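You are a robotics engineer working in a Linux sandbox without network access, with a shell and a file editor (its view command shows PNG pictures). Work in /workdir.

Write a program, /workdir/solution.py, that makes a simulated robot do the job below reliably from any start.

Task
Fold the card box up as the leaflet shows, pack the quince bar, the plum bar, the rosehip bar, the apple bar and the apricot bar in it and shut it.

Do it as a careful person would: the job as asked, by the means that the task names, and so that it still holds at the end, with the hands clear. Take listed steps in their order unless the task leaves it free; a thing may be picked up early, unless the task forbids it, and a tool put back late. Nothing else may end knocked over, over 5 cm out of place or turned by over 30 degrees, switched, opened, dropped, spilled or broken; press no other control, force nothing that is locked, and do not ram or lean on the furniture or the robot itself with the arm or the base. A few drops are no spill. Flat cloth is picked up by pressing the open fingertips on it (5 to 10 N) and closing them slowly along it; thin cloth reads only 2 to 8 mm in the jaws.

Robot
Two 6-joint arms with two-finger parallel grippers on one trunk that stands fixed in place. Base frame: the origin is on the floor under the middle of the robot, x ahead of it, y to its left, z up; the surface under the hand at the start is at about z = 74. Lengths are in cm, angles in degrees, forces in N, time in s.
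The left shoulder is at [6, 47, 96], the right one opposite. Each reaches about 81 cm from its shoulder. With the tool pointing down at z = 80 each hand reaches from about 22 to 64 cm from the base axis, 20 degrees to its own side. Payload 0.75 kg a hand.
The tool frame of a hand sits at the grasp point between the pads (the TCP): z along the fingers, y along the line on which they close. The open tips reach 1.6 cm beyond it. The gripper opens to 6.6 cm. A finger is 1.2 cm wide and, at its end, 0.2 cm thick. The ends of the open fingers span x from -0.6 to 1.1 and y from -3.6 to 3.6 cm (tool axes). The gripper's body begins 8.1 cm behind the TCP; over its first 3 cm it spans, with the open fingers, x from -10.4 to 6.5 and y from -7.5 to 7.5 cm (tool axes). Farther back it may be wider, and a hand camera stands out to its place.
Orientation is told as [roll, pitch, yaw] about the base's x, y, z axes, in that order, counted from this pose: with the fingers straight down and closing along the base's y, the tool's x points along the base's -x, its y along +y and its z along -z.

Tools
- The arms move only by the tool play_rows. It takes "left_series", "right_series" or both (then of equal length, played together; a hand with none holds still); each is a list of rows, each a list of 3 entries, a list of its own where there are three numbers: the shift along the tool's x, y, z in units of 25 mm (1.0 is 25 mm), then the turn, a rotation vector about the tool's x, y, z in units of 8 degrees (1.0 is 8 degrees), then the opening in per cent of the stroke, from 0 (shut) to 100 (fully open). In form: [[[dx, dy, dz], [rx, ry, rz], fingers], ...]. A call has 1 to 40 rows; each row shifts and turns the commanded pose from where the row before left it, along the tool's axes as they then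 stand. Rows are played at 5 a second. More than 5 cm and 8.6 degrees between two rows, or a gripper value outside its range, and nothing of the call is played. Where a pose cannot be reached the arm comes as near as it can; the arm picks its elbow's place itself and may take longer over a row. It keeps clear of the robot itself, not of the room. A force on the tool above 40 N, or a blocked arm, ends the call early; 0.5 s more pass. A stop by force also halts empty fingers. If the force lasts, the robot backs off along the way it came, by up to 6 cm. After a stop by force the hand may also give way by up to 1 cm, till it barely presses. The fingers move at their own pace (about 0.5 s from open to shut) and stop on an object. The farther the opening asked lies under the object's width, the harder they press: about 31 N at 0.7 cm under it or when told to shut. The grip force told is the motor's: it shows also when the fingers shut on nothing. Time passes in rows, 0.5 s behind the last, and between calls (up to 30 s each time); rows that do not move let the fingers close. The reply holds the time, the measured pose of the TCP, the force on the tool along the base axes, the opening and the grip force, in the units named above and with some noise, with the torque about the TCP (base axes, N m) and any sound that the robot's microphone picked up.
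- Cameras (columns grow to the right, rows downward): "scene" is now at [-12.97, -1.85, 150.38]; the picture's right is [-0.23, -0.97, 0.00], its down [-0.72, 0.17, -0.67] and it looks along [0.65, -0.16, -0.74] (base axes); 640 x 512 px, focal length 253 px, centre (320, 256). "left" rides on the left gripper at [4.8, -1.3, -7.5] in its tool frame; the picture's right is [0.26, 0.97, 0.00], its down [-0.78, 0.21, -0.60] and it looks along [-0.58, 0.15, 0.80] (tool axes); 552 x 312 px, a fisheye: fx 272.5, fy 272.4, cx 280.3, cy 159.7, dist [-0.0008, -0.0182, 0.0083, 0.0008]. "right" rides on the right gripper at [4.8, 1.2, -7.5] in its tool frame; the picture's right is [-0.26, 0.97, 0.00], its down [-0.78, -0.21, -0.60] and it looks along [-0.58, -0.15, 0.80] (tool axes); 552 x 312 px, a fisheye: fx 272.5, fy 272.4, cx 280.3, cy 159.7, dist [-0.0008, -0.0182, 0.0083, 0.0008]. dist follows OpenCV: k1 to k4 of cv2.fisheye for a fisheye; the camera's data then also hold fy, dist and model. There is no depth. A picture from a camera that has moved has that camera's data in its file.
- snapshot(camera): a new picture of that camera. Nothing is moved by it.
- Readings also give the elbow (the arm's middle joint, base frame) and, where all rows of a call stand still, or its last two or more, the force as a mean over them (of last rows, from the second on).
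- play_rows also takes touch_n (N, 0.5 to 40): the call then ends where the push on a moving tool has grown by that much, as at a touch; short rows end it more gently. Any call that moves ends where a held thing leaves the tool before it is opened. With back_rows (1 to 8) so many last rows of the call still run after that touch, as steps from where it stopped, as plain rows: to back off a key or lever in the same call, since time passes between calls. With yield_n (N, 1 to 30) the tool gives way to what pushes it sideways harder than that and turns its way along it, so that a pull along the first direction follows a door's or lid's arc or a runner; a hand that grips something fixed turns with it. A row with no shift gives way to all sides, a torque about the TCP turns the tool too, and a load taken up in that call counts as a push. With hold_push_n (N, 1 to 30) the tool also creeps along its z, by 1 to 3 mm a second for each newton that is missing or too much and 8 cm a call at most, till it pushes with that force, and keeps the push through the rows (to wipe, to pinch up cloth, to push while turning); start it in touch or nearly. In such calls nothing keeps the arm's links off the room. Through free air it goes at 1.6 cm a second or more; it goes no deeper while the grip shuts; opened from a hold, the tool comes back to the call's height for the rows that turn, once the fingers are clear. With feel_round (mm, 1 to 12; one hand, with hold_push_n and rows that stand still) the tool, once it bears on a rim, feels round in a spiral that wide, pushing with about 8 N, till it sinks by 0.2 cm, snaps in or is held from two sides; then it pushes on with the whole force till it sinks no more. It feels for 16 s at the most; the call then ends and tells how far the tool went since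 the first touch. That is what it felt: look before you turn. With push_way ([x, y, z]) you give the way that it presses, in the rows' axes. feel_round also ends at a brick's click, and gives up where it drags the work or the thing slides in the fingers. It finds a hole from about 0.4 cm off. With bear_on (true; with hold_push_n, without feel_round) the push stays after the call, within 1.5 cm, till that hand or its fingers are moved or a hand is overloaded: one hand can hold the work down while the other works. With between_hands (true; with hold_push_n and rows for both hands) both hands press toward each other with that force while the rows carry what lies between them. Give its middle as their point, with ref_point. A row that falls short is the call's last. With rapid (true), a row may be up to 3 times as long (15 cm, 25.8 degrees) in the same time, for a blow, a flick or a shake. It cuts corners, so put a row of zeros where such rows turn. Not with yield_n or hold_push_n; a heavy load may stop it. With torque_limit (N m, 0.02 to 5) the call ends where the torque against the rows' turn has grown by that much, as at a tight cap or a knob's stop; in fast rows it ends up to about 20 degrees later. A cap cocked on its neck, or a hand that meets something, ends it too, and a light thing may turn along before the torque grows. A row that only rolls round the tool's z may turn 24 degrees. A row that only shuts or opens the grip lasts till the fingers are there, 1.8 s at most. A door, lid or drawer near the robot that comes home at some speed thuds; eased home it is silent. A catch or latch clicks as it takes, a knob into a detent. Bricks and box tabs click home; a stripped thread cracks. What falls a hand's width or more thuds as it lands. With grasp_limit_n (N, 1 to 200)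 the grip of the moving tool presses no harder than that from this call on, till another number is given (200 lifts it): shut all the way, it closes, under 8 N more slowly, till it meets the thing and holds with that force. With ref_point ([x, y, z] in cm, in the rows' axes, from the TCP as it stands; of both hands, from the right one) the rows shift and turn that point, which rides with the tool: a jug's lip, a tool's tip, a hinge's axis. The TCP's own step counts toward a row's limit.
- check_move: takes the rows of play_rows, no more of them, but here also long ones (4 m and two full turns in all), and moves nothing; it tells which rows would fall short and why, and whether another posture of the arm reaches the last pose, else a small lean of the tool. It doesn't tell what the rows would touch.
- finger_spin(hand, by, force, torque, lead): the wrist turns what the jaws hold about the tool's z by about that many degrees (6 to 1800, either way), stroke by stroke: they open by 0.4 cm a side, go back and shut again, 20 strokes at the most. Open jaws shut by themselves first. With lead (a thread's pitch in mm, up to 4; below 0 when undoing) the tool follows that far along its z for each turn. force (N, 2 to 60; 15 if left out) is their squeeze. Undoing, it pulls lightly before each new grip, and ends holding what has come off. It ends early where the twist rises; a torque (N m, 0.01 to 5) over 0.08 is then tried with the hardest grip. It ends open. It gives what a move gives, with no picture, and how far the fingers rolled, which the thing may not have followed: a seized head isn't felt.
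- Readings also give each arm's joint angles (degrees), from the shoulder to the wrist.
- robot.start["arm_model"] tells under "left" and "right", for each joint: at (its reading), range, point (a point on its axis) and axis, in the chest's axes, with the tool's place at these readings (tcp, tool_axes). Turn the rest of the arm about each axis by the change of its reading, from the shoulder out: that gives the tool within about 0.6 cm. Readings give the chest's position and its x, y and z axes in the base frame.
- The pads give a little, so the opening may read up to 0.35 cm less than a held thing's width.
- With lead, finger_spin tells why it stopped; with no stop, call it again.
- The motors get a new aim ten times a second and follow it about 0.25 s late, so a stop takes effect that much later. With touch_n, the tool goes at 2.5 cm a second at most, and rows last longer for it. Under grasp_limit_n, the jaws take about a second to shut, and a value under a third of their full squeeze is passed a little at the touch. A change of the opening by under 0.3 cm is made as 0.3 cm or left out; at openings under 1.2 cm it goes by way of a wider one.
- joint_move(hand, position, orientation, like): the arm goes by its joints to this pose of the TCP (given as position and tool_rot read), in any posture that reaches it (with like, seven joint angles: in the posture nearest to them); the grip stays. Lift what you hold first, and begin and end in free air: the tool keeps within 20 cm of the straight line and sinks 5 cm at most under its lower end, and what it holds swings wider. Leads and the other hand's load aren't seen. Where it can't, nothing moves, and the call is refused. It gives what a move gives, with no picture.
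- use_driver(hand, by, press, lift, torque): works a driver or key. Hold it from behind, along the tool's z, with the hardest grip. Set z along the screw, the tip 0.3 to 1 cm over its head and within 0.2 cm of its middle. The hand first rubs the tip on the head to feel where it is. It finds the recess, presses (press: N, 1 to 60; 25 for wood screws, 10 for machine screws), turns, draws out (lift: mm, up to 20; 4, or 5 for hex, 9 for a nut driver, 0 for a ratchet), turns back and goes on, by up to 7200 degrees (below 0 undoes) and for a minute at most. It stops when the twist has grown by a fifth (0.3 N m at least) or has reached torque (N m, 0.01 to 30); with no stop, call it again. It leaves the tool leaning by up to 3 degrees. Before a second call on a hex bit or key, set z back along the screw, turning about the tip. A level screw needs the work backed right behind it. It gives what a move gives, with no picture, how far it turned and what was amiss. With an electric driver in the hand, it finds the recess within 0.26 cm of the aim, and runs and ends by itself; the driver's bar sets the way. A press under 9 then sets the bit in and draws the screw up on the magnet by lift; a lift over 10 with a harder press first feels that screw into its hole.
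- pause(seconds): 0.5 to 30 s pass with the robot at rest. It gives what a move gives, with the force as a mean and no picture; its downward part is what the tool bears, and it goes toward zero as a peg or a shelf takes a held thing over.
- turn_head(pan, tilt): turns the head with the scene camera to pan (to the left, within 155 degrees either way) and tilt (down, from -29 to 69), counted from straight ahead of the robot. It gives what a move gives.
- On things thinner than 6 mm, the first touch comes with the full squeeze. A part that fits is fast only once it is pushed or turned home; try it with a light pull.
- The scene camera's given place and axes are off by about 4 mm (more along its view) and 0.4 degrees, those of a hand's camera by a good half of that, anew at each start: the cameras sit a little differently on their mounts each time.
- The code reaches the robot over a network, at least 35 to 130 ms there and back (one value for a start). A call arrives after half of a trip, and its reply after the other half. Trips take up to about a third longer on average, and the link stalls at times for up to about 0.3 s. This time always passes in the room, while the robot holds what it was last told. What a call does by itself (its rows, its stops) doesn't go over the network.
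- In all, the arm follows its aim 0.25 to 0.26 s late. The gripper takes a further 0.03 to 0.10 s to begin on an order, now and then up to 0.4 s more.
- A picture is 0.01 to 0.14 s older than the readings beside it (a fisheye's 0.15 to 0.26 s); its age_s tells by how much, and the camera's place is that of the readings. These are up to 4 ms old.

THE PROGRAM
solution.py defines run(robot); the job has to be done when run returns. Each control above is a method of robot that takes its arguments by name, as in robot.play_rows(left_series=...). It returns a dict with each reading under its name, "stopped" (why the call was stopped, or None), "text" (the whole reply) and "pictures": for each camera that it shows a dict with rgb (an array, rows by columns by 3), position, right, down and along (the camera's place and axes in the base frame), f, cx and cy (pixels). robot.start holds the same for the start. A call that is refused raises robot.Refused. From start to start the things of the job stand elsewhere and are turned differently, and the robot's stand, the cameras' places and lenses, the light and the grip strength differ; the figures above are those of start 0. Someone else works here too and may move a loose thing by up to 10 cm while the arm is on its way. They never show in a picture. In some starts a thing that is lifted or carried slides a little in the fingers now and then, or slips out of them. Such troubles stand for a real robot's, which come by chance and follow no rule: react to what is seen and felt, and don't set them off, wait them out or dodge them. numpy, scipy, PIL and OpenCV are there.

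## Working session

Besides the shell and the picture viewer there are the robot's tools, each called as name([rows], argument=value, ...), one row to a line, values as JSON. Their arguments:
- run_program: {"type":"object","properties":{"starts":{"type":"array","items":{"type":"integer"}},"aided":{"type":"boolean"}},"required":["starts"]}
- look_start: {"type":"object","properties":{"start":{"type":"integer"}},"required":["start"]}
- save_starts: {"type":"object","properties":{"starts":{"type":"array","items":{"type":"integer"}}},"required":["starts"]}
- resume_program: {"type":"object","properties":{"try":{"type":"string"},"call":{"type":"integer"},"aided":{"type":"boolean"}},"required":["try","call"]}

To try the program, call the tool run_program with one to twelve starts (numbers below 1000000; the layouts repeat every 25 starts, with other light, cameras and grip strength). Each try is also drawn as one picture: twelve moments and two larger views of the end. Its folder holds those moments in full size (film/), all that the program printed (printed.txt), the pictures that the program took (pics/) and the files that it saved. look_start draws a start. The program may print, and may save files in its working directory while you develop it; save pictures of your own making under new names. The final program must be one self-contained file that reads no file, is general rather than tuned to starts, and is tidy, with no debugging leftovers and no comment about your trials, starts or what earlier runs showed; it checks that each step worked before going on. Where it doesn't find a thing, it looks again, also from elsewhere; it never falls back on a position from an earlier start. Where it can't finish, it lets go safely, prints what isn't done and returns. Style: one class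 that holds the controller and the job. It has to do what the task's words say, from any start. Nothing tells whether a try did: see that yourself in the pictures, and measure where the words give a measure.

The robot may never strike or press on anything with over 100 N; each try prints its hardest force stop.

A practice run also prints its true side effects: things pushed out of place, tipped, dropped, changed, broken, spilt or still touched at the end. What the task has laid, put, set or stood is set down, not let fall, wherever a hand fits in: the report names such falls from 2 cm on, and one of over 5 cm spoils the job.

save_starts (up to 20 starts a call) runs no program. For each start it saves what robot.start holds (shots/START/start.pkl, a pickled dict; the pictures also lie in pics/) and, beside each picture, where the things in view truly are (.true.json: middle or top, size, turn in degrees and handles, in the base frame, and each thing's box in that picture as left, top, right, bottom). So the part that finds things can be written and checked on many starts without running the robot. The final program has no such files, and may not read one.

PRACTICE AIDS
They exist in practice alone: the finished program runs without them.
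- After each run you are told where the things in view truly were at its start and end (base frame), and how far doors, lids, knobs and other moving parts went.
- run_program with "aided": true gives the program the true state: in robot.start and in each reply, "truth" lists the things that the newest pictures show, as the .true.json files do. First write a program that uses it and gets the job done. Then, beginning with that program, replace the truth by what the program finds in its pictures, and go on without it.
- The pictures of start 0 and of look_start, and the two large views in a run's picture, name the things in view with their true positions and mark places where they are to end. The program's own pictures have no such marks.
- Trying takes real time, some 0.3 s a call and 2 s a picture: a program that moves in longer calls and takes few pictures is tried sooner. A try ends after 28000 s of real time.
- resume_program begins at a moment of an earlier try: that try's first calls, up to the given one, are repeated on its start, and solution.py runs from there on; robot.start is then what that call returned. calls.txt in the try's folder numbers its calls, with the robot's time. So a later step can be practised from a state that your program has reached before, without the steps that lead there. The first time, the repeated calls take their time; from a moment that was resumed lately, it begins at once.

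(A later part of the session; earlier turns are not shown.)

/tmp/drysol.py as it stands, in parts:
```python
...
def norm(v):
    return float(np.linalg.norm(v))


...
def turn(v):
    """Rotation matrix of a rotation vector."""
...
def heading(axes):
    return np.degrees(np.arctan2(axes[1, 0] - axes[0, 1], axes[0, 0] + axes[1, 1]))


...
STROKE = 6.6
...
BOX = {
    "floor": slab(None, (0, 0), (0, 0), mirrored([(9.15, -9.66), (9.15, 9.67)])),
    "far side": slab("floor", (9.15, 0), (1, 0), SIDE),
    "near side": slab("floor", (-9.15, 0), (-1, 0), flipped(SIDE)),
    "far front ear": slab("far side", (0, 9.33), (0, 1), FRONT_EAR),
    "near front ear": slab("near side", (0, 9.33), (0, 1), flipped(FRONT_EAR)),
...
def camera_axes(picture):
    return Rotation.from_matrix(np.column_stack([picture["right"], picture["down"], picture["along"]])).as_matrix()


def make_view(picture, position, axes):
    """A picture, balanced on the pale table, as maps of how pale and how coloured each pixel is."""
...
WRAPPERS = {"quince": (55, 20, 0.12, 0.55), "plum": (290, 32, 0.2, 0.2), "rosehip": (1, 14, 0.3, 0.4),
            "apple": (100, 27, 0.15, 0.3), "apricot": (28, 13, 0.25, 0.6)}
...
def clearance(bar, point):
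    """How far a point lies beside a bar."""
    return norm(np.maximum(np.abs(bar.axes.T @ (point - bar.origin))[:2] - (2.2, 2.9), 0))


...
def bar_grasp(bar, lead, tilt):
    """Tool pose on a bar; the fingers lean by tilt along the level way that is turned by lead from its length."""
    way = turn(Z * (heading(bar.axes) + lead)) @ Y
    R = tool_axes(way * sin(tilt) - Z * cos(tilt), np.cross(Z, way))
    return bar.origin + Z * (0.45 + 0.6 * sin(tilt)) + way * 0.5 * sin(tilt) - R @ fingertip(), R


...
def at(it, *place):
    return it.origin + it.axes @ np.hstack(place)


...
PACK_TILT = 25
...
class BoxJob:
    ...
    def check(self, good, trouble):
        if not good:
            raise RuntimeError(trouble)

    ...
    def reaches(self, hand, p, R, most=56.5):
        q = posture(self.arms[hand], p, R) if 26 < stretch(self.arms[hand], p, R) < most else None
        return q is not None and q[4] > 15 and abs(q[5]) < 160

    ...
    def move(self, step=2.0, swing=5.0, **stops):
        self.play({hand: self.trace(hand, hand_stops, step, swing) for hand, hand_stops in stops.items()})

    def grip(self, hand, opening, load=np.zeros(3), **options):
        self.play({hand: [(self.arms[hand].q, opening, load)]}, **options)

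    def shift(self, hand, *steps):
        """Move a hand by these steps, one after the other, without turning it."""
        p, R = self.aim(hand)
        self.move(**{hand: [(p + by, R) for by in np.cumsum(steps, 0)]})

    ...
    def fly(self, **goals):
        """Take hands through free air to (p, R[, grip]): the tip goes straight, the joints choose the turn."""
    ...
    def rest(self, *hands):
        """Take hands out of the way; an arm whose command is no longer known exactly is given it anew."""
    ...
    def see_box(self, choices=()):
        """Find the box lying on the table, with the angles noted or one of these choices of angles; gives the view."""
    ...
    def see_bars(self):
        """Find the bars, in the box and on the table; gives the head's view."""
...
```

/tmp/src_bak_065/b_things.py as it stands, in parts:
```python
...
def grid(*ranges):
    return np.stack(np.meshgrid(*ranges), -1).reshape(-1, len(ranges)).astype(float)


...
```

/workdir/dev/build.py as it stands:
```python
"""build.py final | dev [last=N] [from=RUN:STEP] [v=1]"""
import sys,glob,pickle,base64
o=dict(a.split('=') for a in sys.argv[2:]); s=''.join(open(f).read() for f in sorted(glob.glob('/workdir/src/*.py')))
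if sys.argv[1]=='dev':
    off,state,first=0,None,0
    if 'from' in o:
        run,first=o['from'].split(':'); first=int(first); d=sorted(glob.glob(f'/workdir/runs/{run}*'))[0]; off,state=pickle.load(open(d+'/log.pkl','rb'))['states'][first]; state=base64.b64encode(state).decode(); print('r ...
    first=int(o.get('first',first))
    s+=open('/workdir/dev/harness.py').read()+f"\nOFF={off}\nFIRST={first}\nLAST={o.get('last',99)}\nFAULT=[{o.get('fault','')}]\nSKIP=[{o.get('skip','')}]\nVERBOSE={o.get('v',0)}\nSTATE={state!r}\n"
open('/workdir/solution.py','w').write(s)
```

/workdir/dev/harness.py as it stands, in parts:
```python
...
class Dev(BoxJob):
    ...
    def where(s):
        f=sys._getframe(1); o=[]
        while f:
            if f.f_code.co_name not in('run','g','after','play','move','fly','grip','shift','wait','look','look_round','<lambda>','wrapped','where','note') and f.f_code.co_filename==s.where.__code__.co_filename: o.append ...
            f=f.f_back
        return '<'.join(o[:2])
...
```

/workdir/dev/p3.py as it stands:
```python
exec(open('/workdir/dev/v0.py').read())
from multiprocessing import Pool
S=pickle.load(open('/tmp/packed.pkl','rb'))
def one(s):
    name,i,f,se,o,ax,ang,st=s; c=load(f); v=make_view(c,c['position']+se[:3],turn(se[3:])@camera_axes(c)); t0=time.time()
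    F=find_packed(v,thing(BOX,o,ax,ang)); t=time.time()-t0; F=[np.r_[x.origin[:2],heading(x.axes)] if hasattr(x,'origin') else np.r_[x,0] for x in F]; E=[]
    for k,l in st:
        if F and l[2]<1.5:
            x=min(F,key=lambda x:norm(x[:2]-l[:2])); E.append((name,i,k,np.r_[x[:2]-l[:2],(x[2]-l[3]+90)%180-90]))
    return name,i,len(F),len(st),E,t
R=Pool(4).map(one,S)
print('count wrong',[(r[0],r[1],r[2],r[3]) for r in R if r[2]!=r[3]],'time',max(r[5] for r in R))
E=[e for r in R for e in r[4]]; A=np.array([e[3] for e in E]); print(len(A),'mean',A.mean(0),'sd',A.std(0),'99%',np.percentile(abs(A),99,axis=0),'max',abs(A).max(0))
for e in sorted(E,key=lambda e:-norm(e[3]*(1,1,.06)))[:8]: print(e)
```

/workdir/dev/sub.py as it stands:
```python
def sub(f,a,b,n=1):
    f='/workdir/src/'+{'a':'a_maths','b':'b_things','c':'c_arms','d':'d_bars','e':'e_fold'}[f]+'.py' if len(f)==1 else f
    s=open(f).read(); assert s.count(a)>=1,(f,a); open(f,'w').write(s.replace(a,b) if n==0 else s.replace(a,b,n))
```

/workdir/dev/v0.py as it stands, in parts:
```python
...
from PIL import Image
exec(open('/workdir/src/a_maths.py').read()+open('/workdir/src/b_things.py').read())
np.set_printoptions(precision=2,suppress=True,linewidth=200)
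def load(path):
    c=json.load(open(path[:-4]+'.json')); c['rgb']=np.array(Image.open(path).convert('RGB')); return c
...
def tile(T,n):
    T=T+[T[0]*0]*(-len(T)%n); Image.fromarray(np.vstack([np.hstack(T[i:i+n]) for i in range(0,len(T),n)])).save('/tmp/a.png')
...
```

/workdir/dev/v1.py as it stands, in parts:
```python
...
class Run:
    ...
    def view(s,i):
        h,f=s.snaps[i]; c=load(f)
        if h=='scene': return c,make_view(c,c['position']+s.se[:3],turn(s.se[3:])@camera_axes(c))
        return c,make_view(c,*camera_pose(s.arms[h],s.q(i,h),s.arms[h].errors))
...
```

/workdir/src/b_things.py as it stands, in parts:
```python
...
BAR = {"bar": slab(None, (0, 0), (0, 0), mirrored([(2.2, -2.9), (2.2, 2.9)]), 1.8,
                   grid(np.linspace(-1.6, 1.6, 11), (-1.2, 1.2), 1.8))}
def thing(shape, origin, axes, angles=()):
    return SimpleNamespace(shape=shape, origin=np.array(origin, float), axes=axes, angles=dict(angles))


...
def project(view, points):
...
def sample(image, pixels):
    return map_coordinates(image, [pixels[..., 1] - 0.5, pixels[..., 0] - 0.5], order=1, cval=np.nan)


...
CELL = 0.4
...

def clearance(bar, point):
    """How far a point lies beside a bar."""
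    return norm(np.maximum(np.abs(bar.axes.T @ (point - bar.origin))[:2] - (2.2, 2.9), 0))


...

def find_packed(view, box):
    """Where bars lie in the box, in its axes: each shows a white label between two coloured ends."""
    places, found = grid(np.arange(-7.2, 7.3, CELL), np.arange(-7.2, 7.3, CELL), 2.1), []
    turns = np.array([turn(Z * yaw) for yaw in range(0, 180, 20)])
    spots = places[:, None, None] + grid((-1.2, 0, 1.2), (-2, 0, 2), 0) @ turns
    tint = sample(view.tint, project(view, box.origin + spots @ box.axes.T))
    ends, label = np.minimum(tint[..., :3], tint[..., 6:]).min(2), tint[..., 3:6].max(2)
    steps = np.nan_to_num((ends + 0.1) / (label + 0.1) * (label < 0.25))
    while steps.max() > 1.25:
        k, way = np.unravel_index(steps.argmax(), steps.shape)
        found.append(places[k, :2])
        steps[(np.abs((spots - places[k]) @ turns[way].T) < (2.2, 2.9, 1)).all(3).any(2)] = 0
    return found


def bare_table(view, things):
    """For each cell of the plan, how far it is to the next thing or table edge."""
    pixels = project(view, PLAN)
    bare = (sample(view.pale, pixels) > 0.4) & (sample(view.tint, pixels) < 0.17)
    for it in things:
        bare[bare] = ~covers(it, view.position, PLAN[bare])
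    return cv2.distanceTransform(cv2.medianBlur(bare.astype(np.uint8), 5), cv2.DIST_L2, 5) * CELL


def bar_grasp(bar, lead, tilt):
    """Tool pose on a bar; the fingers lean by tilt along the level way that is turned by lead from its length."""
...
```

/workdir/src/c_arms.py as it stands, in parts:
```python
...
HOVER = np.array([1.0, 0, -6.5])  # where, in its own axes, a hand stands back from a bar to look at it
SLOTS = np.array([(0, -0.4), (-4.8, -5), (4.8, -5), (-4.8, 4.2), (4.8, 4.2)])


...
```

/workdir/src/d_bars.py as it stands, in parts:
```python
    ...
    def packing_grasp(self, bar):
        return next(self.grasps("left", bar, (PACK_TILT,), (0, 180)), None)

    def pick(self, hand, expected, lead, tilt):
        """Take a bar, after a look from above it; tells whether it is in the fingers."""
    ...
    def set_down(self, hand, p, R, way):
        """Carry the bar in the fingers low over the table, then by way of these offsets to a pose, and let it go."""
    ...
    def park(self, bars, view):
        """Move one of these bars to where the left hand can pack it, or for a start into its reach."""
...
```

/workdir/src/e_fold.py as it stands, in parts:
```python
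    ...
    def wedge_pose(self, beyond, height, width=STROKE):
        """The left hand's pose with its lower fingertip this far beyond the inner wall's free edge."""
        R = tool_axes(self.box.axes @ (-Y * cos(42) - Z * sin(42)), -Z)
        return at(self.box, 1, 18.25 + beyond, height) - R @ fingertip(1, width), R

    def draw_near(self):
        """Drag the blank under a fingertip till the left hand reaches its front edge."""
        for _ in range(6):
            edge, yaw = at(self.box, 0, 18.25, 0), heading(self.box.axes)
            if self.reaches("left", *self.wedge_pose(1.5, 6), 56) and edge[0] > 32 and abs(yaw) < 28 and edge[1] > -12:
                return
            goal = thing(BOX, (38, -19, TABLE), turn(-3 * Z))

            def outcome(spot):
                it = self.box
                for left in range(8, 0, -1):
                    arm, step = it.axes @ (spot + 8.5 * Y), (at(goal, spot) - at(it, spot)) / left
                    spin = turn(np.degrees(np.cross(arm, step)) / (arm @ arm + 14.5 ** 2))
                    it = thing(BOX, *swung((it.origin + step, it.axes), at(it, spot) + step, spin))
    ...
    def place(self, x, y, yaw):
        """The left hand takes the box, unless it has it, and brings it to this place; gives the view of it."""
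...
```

View /tmp/m.png

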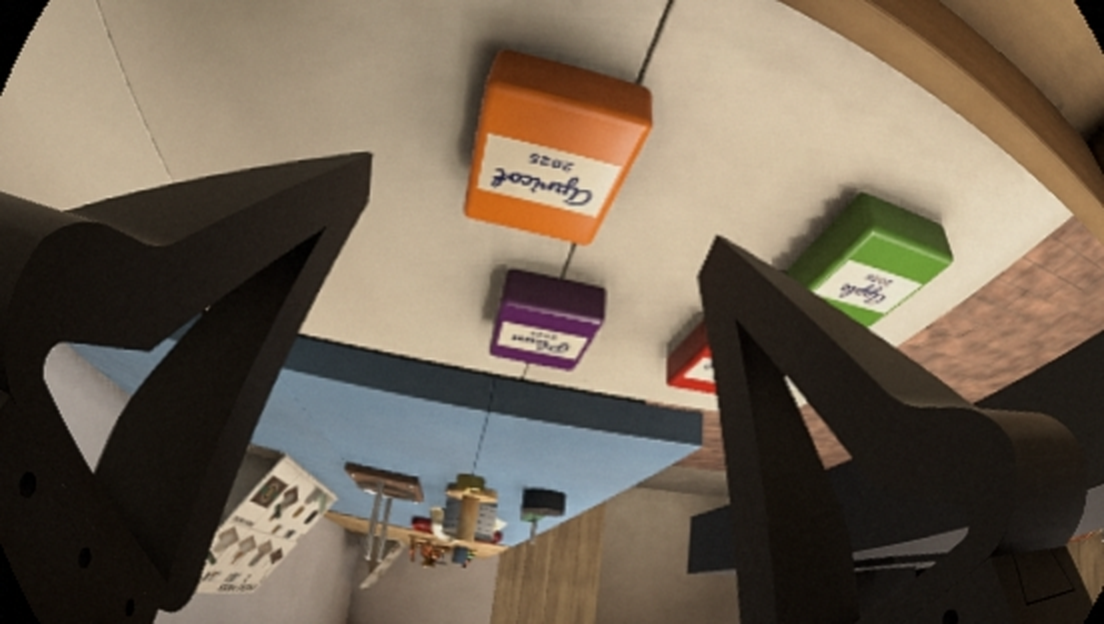

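```bash
cd /workdir && cp -r src /tmp/src_bak_082 && cat dev/sub.py && cat > /tmp/e.py <<'E'
exec(open('dev/sub.py').read())
s=open('src/b_things.py').read()
a=s.index('def find_packed'); b=s.index('def bare_table')
new='''def find_packed(view, box):
    """The bars in the box, in its axes: each shows a white label between two coloured ends."""
    def tints(spots):
        return np.nan_to_num(sample(view.tint, project(view, box.origin + (spots + 2.1 * Z) @ box.axes.T)))

    places, found = grid(np.arange(-7.2, 7.3, CELL), np.arange(-7.2, 7.3, CELL), 0), []
    turns = np.array([turn(Z * yaw) for yaw in range(0, 180, 20)])
    spots = places[:, None, None] + grid((-1.2, 0, 1.2), (-2, 0, 2), 0) @ turns
    tint = tints(spots)
    ends, label = np.minimum(tint[..., :3], tint[..., 6:]).min(2), tint[..., 3:6].max(2)
    steps = (ends + 0.1) / (label + 0.1) * (label < 0.25)
    rim = np.vstack([grid(np.arange(-1.5, 1.6, 0.5), (-1.2, 1.2), 0), grid((-2, 2), np.arange(-0.8, 0.9, 0.4), 0)])
    outward = np.sign(rim) * (np.abs(rim) == (2, 1.2, 1))
    while steps.max() > 1.25:
        k, way = np.unravel_index(steps.argmax(), steps.shape)
        near = places[k] + grid(np.arange(-1.2, 1.3, 0.15), np.arange(-1.2, 1.3, 0.15), 0)
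        spins = np.array([turns[way] @ turn(Z * yaw) for yaw in range(-28, 29, 4)])
        inside, outside = (np.log(tints(near[:, None, None] + (rim + by * outward) @ spins) + 0.1) for by in (-0.4, 0.4))
        k, way = np.unravel_index((outside - inside).sum(2).argmax(), inside.shape[:2])
        found.append(thing(BAR, near[k], spins[way].T))
        steps[(np.abs((spots - near[k]) @ spins[way].T) < (2.2, 2.9, 1)).all(3).any(2)] = 0
    return found


'''
open('src/b_things.py','w').write(s[:a]+new+s[b:])
E
python3 /tmp/e.py && python3 dev/p3.py
```

```text
def sub(f,a,b,n=1):
    f='/workdir/src/'+{'a':'a_maths','b':'b_things','c':'c_arms','d':'d_bars','e':'e_fold'}[f]+'.py' if len(f)==1 else f
    s=open(f).read(); assert s.count(a)>=1,(f,a); open(f,'w').write(s.replace(a,b) if n==0 else s.replace(a,b,n))
count wrong [('063_start13', 412, 4, 5), ('078_start21', 398, 2, 1)] time 0.2998530864715576
640 mean [-0.04  0.13  0.32] sd [0.12 0.14 1.49] 99% [0.42 0.4  4.67] max [ 0.7   1.45 11.34]
('063_start13', 412, 'apple', array([  0.7 ,   1.45, -11.34]))
('065_start0', 420, 'plum', array([ 0.55,  0.21, -0.09]))
('065_start0', 433, 'plum', array([ 0.55,  0.18, -0.51]))
('066_start15', 470, 'quince', array([-0.24,  0.44, -2.94]))
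('070_start3', 448, 'plum', array([ 0.44,  0.26, -0.23]))
('065_start0', 446, 'plum', array([ 0.45,  0.21, -0.23]))
('066_start4', 430, 'rosehip', array([-0.13,  0.4 ,  4.15]))
('066_start4', 450, 'rosehip', array([-0.13,  0.4 ,  4.15]))
```

```bash
cd /workdir && cat > /tmp/m.py <<'E'
exec(open('/workdir/dev/v0.py').read())
S=pickle.load(open('/tmp/packed.pkl','rb')); T=[]
for name,i,f,se,o,ax,ang,st in S:
    if (name,i) in (('078_start21',398),('078_start21',411),('063_start13',412)) or name=='078_start21' and 398<i<415:
        c=load(f); v=make_view(c,c['position']+se[:3],turn(se[3:])@camera_axes(c)); b=thing(BOX,o,ax,ang); F=find_packed(v,b); print(name,i,[(x.origin[:2],round(heading(x.axes))) for x in F],st)
        im=cv2.resize(c['rgb'],None,fx=5,fy=5,interpolation=cv2.INTER_CUBIC)
        for x in F: cv2.polylines(im,[(project(v,np.array([at(b,at(x,a*2.2,d*2.9,2.1)) for a,d in((1,1),(1,-1),(-1,-1),(-1,1))]))*5).astype(np.int32)],True,(0,0,255),1)
        m=(project(v,o)*5).astype(int); T.append(im[m[1]-220:m[1]+200,m[0]-300:m[0]+250])
tile(T[:3],3)
E
python3 /tmp/m.py; cat src/d_bars.py | sed -n 78,120p; sed -n 40,110p dev/dry2.py
```

```text
063_start13 412 [(array([-0.3 , -0.85]), 4), (array([-4.8, -4.5]), 4), (array([6.3, 2.8]), 0), (array([-4.65,  4.25]), 0)] [('quince', array([5.11, 2.47, 3.  , 0.34])), ('plum', array([-4.8 ,  4.06,  1.2 , -1.66])), ('rosehip', array([-4.85, -4.62,  1.2 ,  0.34])), ('apple', array([ 5.6 ,  1.35,  1.2 , 11.34])), ('apricot', array([-0.31, -0.98,  1.2 ,  2.34]))]
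078_start21 398 [(array([ 0.1 , -0.65]), 0), (array([-4.2, -3.6]), -80)] [('rosehip', array([ 0.22, -0.88,  1.2 , -0.32]))]
078_start21 411 [(array([ 0.1, -0.8]), 0), (array([-4.8 , -4.95]), 0)] [('rosehip', array([ 0.27, -0.78,  1.2 , -0.75])), ('apple', array([-4.57, -4.93,  1.2 , -0.75]))]
                    if self.pick(hand, bar, *way):
                        self.set_down(hand, *goal, [3.5 * Z])
                    self.rest(hand)
                    return
        self.check(False, "a bar is out of reach")

    def clear_work_area(self):
        for _ in range(14):
            view = self.see_bars()
            astray = [bar for bar in self.bars if bar.origin[1] < PARK_LINE or not self.packing_grasp(bar)]
            if not astray:
                return
            self.park(astray, view)
        self.check(False, "bars still lie where the box is to be folded")

    def free_slot(self):
        """The next place in the box for a bar: on the floor, or if no room is left there, on another bar."""
        taken = np.reshape(self.packed, (-1, 2))
        for slot in SLOTS:
            gaps = np.abs(taken - slot)
            if np.all((gaps[:, 0] > 4) & (gaps[:, 1] > 3) | (gaps[:, 0] > 6.5) | (gaps[:, 1] > 6.5)):
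                return np.r_[slot, 0.3]
        return np.r_[min(taken, key=lambda place: np.linalg.norm(SLOTS - place, axis=1).min()), 2.1]

    def pack(self):
        for _ in range(14):
            self.see_box()
            view = self.see_bars()
            if len(self.packed) == len(WRAPPERS):
                return
            self.check(self.bars, "a bar is not to be seen")
            ready = [bar for bar in self.bars if self.packing_grasp(bar)]
            if not ready:
                self.park(self.bars, view)
                continue
            bar, slot = min(ready, key=lambda bar: bar.origin[1]), self.free_slot()
            outside = self.box.axes @ Y * (14.5 - slot[1])
            if self.pick("left", bar, *self.packing_grasp(bar)):
                self.set_down("left", *bar_grasp(thing(BAR, at(self.box, slot), self.box.axes), 180, PACK_TILT),
                              [outside + (3.8 - slot[2]) * Z, outside + (5.9 - slot[2]) * Z, (5.9 - slot[2]) * Z])
                self.packed.append(slot[:2])
            self.rest("left")
        self.check(False, "not all bars are in the box")
                if d<1.5: s.warn('deck '+h,d)
                d=(P[4:,2]-74-r[4:])[[1,*range(2,len(P)-4)]].min()
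                if d<.5: s.warn('table '+h,d)
                d=(np.where(P[:,1]<12,(P[:,2]-74)*cos(42)-(P[:,0]-55)*sin(42),99)-r).min()
                if d<1 and not any(f.name in('pick','set_down','park','draw_near','take_inner_wall') for f in traceback.extract_stack()): s.warn('leaflet '+h,d)
        s.st['text']='click'; return dict(s.st)
    def warn(s,k,d):
        fr=[f for f in traceback.extract_stack() if 'drysol' in f.filename and f.name not in('run','play','move','shift','grip','fly','<module>')]
        k=k+' @'+'/'.join('%s:%d'%(f.name,f.lineno) for f in fr[-2:]); W[k]=min(W.get(k,(99,0)),(round(float(d),1),s.n))
    def pause(s,**k): return dict(s.st)
    def turn_head(s,**k): return dict(s.st)
    def joint_move(s,**k): return dict(s.st)
class Dry(BoxJob):
    def held(s,h): return s.hold if any(f.name in('pick','set_down') for f in traceback.extract_stack()) else .8 if h=='left' and s.box.angles.get('inner wall',0)>80 else .25
    def calibrate(s):
        s.box=true_box(s.robot.t); s.box.angles={}; s.rest(*HANDS); s.true={k:thing(BAR,(*s.robot.t[k+' bar']['centre'][:2],74),turn(Z*s.robot.t[k+' bar']['yaw'])) for k in WRAPPERS}; s.story=[]
        for h in HANDS if s.robot.n==STARTS[0] else ():
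            for *p,a,b,c in VIEWPOINTS[h]: s.fly(**{h:(np.array(p,float),Rotation.from_euler('xyz',(a,b,c),degrees=True).as_matrix()@TOOL_DOWN)})
            s.rest(h)
    def see_box(s,*a):
        l=sys._getframe(1).f_locals
        if sys._getframe(1).f_code.co_name=='draw_near': s.box=thing(BOX,l['goal'].origin,l['goal'].axes); s.story.append('drag%s->%.0f'%(l['spot'][:2],l['outcome'](l['spot'])))
        elif sys._getframe(1).f_code.co_name=='place' and NOISE: d=rng.choice([-1,1],3)*(.8,.8,2.5); s.box=thing(BOX,s.box.origin+d*(1,1,0),s.box.axes@turn(Z*d[2]),s.box.angles); s.handle=swung((s.handle[0]+d*(1,1,0),s.handle[1]),s.box.origin,turn(Z*d[2]))
    def see_tipped(s,e): return e
    def sighted(s,h): return s.box.origin,s.box.axes
    def see_lid(s): return s.box.angles['back wall']+s.box.angles['lid']
    def look(s,c='scene'): return None
    def see_bars(s): s.bars=[b for b in s.true.values() if b.origin[2]<74.1]
    def pick(s,h,bar,lead,tilt):
        name=[k for k,b in s.true.items() if b is bar][0]; s.name,s.way=name,(lead,tilt); s.hold=5.7 if abs(sin(lead))>.7 else 4.3; s.story.append('%s:%s%d/%d'%(name[:3],h[0],lead,tilt)); return super().pick(h,bar,lead,tilt)
    def set_down(s,h,p,R,*a):
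        super().set_down(h,p,R,*a); s.true[s.name]=thing(BAR,np.r_[(p+R@fingertip())[:2],74+.3*(len(a[0])>1)],turn(Z*(np.degrees(np.arctan2(R[1,1],R[0,1]))-180-90*round(s.way[0]/90)))); s.story[-1]+='>%d,%d'%tuple(s.true[s.name].origin[:2])
def sag(a,q): return np.zeros(6)
def fit(v,it,*a): it.matched=[0]*99; return it
def best_fold(v,it,c): return it
def fit_bar(view,m): b=J.true[J.name]; b=thing(BAR,b.origin,b.axes); b.score=2; return b
EDGE=dict(zip(range(25),[52,35,45,47,45,40,52,41,35,30,40,45,41,46,44,40,35,51,37,35,46,40,34,41,35]))
def bare_table(view,things):
    free=(PLAN[...,1]<EDGE[J.robot.n])&(PLAN[...,0]>(27 if J.robot.n==9 else 0)); e=np.array([-13,-2,150.])
    for it in things: free[free]=~covers(it,e,PLAN[free])
    return cv2.distanceTransform(free.astype(np.uint8),cv2.DIST_L2,5)*CELL
NOISE=int(os.environ.get('NOISE',0)); rng=np.random.default_rng(NOISE); W={}; LAST=int(os.environ.get('LAST',99)); STARTS=[int(a) for a in sys.argv[1:]]
for n in STARTS:
    f=Fake(n); J=f.j=Dry(f)
    for a in J.arms.values(): a.errors[:6]=rng.normal(size=6)*ARM_ERRORS[:6]*(NOISE>0)
    try:
        for text,step in J.steps()[:LAST]: step()
        print(n,'ok',f.calls,f.rows,*J.story)
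    except Exception: print(n,*J.story,'\n'.join(l for l in traceback.format_exc().split('\n') if 'drysol' in l or 'Error' in l)[-700:])
for k,v in W.items(): print('  WARN',k,v)
```

View /tmp/a.png

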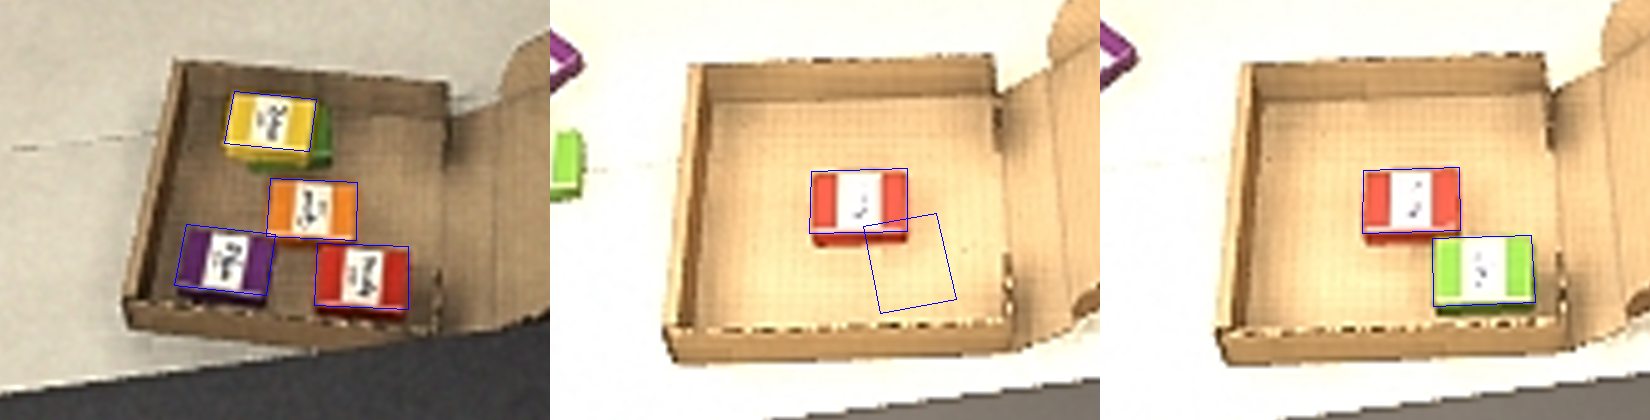

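```bash
cd /workdir && cat > /tmp/m.py <<'E'
exec(open('/workdir/dev/v0.py').read())
from multiprocessing import Pool
S=pickle.load(open('/tmp/packed.pkl','rb'))
rim = np.vstack([grid(np.arange(-1.5, 1.6, 0.5), (-1.2, 1.2), 0), grid((-2, 2), np.arange(-0.8, 0.9, 0.4), 0)])
outward = np.sign(rim) * (np.abs(rim) == (2, 1.2, 1))
def one(s):
    name,i,f,se,o,ax,ang,st=s; c=load(f); v=make_view(c,c['position']+se[:3],turn(se[3:])@camera_axes(c)); b=thing(BOX,o,ax,ang); R=[]
    for x in find_packed(v,b):
        k,l=min(st,key=lambda a:norm(a[1][:2]-x.origin[:2])); k=k if norm(l[:2]-x.origin[:2])<2 else 'FALSE'
        i_,o_=(np.log(sample(v.tint,project(v,o+((rim+by*outward)@x.axes.T+x.origin+2.1*Z)@ax.T))+.1) for by in(-.4,.4)); d=o_-i_
        R.append((round(min(d[:7].mean(),d[7:14].mean()),2),round(d.mean(),2),round(i_.mean(),2),name,i,k))
    return R
R=[r for x in Pool(4).map(one,S) for r in x]
print(*sorted(R)[:12],sep='\n'); print(*sorted(R,key=lambda r:r[1])[:8],sep='\n')
E
python3 /tmp/m.py
```

```text
(np.float32(0.01), np.float32(0.15), np.float32(-1.17), '078_start21', 398, 'FALSE')
(np.float32(0.42), np.float32(0.92), np.float32(-1.93), '066_start4', 566, 'quince')
(np.float32(0.43), np.float32(0.89), np.float32(-1.92), '066_start4', 511, 'quince')
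(np.float32(0.44), np.float32(0.92), np.float32(-1.93), '066_start4', 524, 'quince')
(np.float32(0.45), np.float32(0.91), np.float32(-1.92), '066_start4', 538, 'quince')
(np.float32(0.45), np.float32(0.92), np.float32(-1.93), '066_start4', 552, 'quince')
(np.float32(0.47), np.float32(0.99), np.float32(-1.95), '078_start21', 437, 'quince')
(np.float32(0.53), np.float32(0.81), np.float32(-1.94), '066_start15', 417, 'quince')
(np.float32(0.54), np.float32(0.79), np.float32(-1.92), '066_start15', 404, 'quince')
(np.float32(0.55), np.float32(0.8), np.float32(-1.92), '066_start15', 398, 'quince')
(np.float32(0.59), np.float32(0.87), np.float32(-1.96), '066_start15', 470, 'quince')
(np.float32(0.61), np.float32(0.6), np.float32(-1.64), '074_start12', 463, 'plum')
(np.float32(0.01), np.float32(0.15), np.float32(-1.17), '078_start21', 398, 'FALSE')
(np.float32(0.66), np.float32(0.53), np.float32(-1.39), '065_start0', 420, 'plum')
(np.float32(0.68), np.float32(0.54), np.float32(-1.37), '065_start0', 446, 'plum')
(np.float32(0.66), np.float32(0.56), np.float32(-1.4), '065_start0', 433, 'plum')
(np.float32(0.68), np.float32(0.58), np.float32(-1.56), '083_start314', 465, 'plum')
(np.float32(0.66), np.float32(0.59), np.float32(-1.56), '070_start3', 396, 'plum')
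(np.float32(0.61), np.float32(0.6), np.float32(-1.64), '074_start12', 463, 'plum')
(np.float32(0.77), np.float32(0.61), np.float32(-1.45), '070_start0', 394, 'plum')
```

```bash
cd /workdir && cat > /tmp/e.py <<'E'
exec(open('dev/sub.py').read())
sub('b','''        inside, outside = (np.log(tints(near[:, None, None] + (rim + by * outward) @ spins) + 0.1) for by in (-0.4, 0.4))
        k, way = np.unravel_index((outside - inside).sum(2).argmax(), inside.shape[:2])
        found.append(thing(BAR, near[k], spins[way].T))
''','''        inside, outside = (tints(near[:, None, None] + (rim + by * outward) @ spins) + 0.1 for by in (-0.4, 0.4))
        edges = np.log(outside / inside).mean(2)
        k, way = np.unravel_index(edges.argmax(), edges.shape)
        if edges.max() > 0.3:
            found.append(thing(BAR, near[k], spins[way].T))
''')
sub('b','''def clearance(bar, point):
    """How far a point lies beside a bar."""
    return norm(np.maximum(np.abs(bar.axes.T @ (point - bar.origin))[:2] - (2.2, 2.9), 0))
''','''def clearance(bar, points):
    """How far points lie beside a bar."""
    return np.linalg.norm(np.maximum(np.abs((points - bar.origin) @ bar.axes)[..., :2] - (2.2, 2.9), 0), axis=-1)
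''')
sub('b','''def bare_table(''','''ROWS = (-5.2, 4.2)
SLOTS = np.vstack([grid((-3.6, 3.6), ROWS, 0), (0, -0.4, 0)])
SPREAD = 5.5  # how far from the middle the bars of a row are pushed to make room for the fifth


def free_slot(packed):
    """The best place on the box's floor for the next bar and the fingers on it, or None."""
    places = grid(np.arange(-4.4, 4.5, 0.4), np.arange(-5.6, 4.7, 0.2), 0)
    needed = np.vstack([grid(np.linspace(-2.2, 2.2, 7), np.linspace(-2.9, 2.9, 9), 0),
                        grid((-3.3, 3.3), (-0.8, 0.3, 1.4), 0)])
    room = np.full(len(places), 0.9)
    for bar in packed:
        room = np.minimum(room, clearance(bar, places[:, None] + needed).min(1))
    detour = np.min(np.linalg.norm(places[:, None] - SLOTS, axis=2) + 0.3 * np.arange(len(SLOTS)), 1)
    return places[np.where(room > 0.1, detour - 2.5 * room, np.inf).argmin()] if room.max() > 0.1 else None


def upper_slot(packed):
    """A place on top of a bar that lies alone on the floor, for the box is two bars deep; or None."""
    alone = [bar.origin for bar in packed if sum(norm(other.origin - bar.origin) < 3.5 for other in packed) == 1]
    places = [place + 1.8 * Z for place in alone if abs(place[0]) < 5.8 and -6.5 < place[1] < 4.8]
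    return min(places, key=lambda place: abs(place[0]), default=None)


def bare_table(''')
s=open('src/d_bars.py').read(); a=s.index('    def free_slot(self)')
s=s[:a]+'''    def slot_pose(self, slot):
        return bar_grasp(thing(BAR, at(self.box, slot + 0.3 * Z), self.box.axes), 180, PACK_TILT)

    def make_room(self):
        """Shut fingers dip between the two bars of each row and open, to clear the middle of the box."""
        for row in ROWS:
            pair = [bar for bar in self.packed if abs(bar.origin[1] - row) < 2.5]
            if pair and all(clearance(bar, grid(0, (row - 0.8, row + 1.4), 0)).min() > 0.5 for bar in self.packed):
                p, R = self.slot_pose(row * Y)
                opening = 2 * (SPREAD - 2.95) / STROKE * 100
                self.fly(left=(p + 7 * Z, R, 0))
                self.move(1, left=[(p, R), (p, R)] + [(p, R, part * opening) for part in np.linspace(0.2, 1, 9)])
                self.grip("left", opening - 15)
                self.shift("left", 7 * Z)
                for bar in pair:
                    bar.origin[0] = np.copysign(max(abs(bar.origin[0]), SPREAD), bar.origin[0])
        self.rest("left")

    def pack_bar(self, bar, slot):
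        outside, above = self.box.axes @ Y * (14.5 - slot[1]), (5.6 - slot[2]) * Z
        if self.pick("left", bar, *self.packing_grasp(bar)):
            self.set_down("left", *self.slot_pose(slot), [outside + above - 2.1 * Z, outside + above, above])
            self.packed.append(thing(BAR, slot, np.eye(3)))
        self.rest("left")

    def pack(self):
        spread = False
        for _ in range(16):
            self.see_box()
            view = self.see_bars()
            if len(self.packed) == len(WRAPPERS):
                return
            self.check(self.bars, "a bar is not to be seen")
            ready, slot = [bar for bar in self.bars if self.packing_grasp(bar)], free_slot(self.packed)
            if not ready:
                self.park(self.bars, view)
            elif slot is None and not spread:
                self.make_room()
                spread = True
            else:
                slot = upper_slot(self.packed) if slot is None else slot
                self.check(slot is not None, "there is no room left in the box")
                self.pack_bar(min(ready, key=lambda bar: bar.origin[1]), slot)
        self.check(False, "not all bars are in the box")

'''
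open('src/d_bars.py','w').write(s)
sub('c','''SLOTS = np.array([(0, -0.4), (-4.8, -5), (4.8, -5), (-4.8, 4.2), (4.8, 4.2)])
''','')
sub('e','''        """Drag the blank under a fingertip till the left hand reaches its front edge."""
        for _ in range(6):
            edge, yaw = at(self.box, 0, 18.25, 0), heading(self.box.axes)
            if self.reaches("left", *self.wedge_pose(1.5, 6), 56) and edge[0] > 32 and abs(yaw) < 28 and edge[1] > -12:
''','''        """Drag the blank under a fingertip till the left hand reaches its front edge; after a miss, square it up."""
        for skew in (10 if self.retrying else 28, 28, 28, 28, 28, 28):
            edge, square = at(self.box, 0, 18.25, 0), abs(heading(self.box.axes)) < skew
            if square and self.reaches("left", *self.wedge_pose(1.5, 6), 56) and edge[0] > 32 and edge[1] > -12:
''')
E
python3 /tmp/e.py && python3 dev/p3.py | head -3; grep -n "clearance" src/*.py; head -3 src/e_fold.py; cat > /tmp/mc.py <<'E'
exec(open('/workdir/dev/v0.py').read())
rng=np.random.default_rng(0); from collections import Counter
def sim(drop):
    P=[]; spread=False; story=[]
    while len(P)<5:
        s=free_slot(P)
        if s is None and not spread:
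            spread=True; story.append('S')
            for row in ROWS:
                pair=[b for b in P if abs(b.origin[1]-row)<2.5]
                if pair and all(clearance(b,grid(0,(row-.8,row+1.4),0)).min()>.5 for b in P):
                    for b in pair: b.origin[0]=np.copysign(max(abs(b.origin[0]),SPREAD+rng.normal()*.25),b.origin[0])
            continue
        if s is None: s=upper_slot(P); story.append('UP' if s is not None else 'NONE')
        if s is None: break
        if len(P)==drop:
            for _ in range(99):
                b=thing(BAR,(s[0]+rng.normal()*.7,rng.uniform(s[1],5.5),0),turn(Z*rng.normal()*20))
                if all(clearance(o,grid((-2.2,0,2.2),(-2.9,-1,1,2.9),0)@b.axes.T+b.origin).min()>0 for o in P): break
        else: b=thing(BAR,s+rng.normal(size=3)*(.25,.5,0),turn(Z*rng.normal()*2))
        P.append(b)
    return ' '.join(story),P
print([b.origin for b in sim(-1)[1]])
for d in (-1,0,1,2,3): print(d,Counter(sim(d)[0] for _ in range(300)))
E
python3 /tmp/mc.py
```

```text
count wrong [('063_start13', 412, 4, 5)] time 0.40015220642089844
640 mean [-0.04  0.13  0.32] sd [0.12 0.14 1.49] 99% [0.42 0.4  4.67] max [ 0.7   1.45 11.34]
('063_start13', 412, 'apple', array([  0.7 ,   1.45, -11.34]))
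src/b_things.py:293:def clearance(bar, points):
src/b_things.py:302:        if all(clearance(other, at(bar, 0, v, 0)) > 0.2 for other in kept for v in (-2, 0, 2)):
src/b_things.py:345:        room = np.minimum(room, clearance(bar, places[:, None] + needed).min(1))
src/d_bars.py:14:                tight = any(clearance(other, p + R @ fingertip(side, 7.4)) < 0.8
src/d_bars.py:100:            if pair and all(clearance(bar, grid(0, (row - 0.8, row + 1.4), 0)).min() > 0.5 for bar in self.packed):
    # ------------------------------------------------------------------ holding the box

    def wedge_pose(self, beyond, height, width=STROKE):
[array([-5.36, -5.27,  0.  ]), array([ 5.42, -5.02,  0.  ]), array([-5.6 ,  3.57,  0.  ]), array([5.76, 4.09, 0.  ]), array([ 0.37, -0.12,  0.  ])]
-1 Counter({'S': 299, 'S UP': 1})
0 Counter({'S': 146, 'S UP': 123, 'S UP UP': 30, 'S UP NONE': 1})
1 Counter({'S': 141, 'S UP': 116, 'S UP UP': 42, 'S UP NONE': 1})
2 Counter({'S': 269, 'S UP': 31})
3 Counter({'S': 252, 'S UP': 48})
```

```bash
cd /workdir && NOISE=1 python3 dev/dry2.py 3 9 14 18 2>&1 | tail -20; python3 dev/build.py dev
```

```text
  WARN limit right 2 @park:954/pick:913 (5.3, 9)
  WARN limit right 2 @park:954/pick:915 (5.3, 9)
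  WARN deck right @fold_lid_part:1307/pinch_upright:1123 (1.4, 9)
  WARN deck right @fold_lid_part:1307/pinch_upright:1124 (1.4, 9)
  WARN deck right @fold:1191/fold_lid_part:1317 (1.4, 9)
  WARN deck right @fold:1191/fold_lid_part:1318 (1.4, 9)
  WARN deck right @fold:1191/fold_lid_part:1319 (1.4, 9)
  WARN clipped left @park:954/pick:904 (0.0, 14)
  WARN clipped left @pack_bar:989/pick:904 (0.0, 14)
  WARN limit left 2 @fold_side:1152/place:1102 (7.8, 18)
  WARN limit left 2 @fold_ear:1197/place:1102 (7.9, 18)
  WARN limit left 2 @fold:1191/fold_ear:1225 (6.8, 18)
  WARN limit left 2 @fold_front_wall:1289 (7.4, 18)
  WARN limit left 2 @fold_front_wall:1290 (7.7, 18)
  WARN limit left 2 @fold_front_wall:1292 (6.6, 18)
  WARN limit left 2 @fold_front_wall:1295 (6.5, 18)
  WARN q5 right @fold:1191/fold_lid_part:1314 (9.0, 18)
  WARN q5 right @fold:1191/fold_lid_part:1317 (9.8, 18)
  WARN limit left 2 @pack_bar:990/set_down:927 (7.1, 18)
  WARN limit left 2 @pack_bar:990/set_down:929 (7.3, 18)
```

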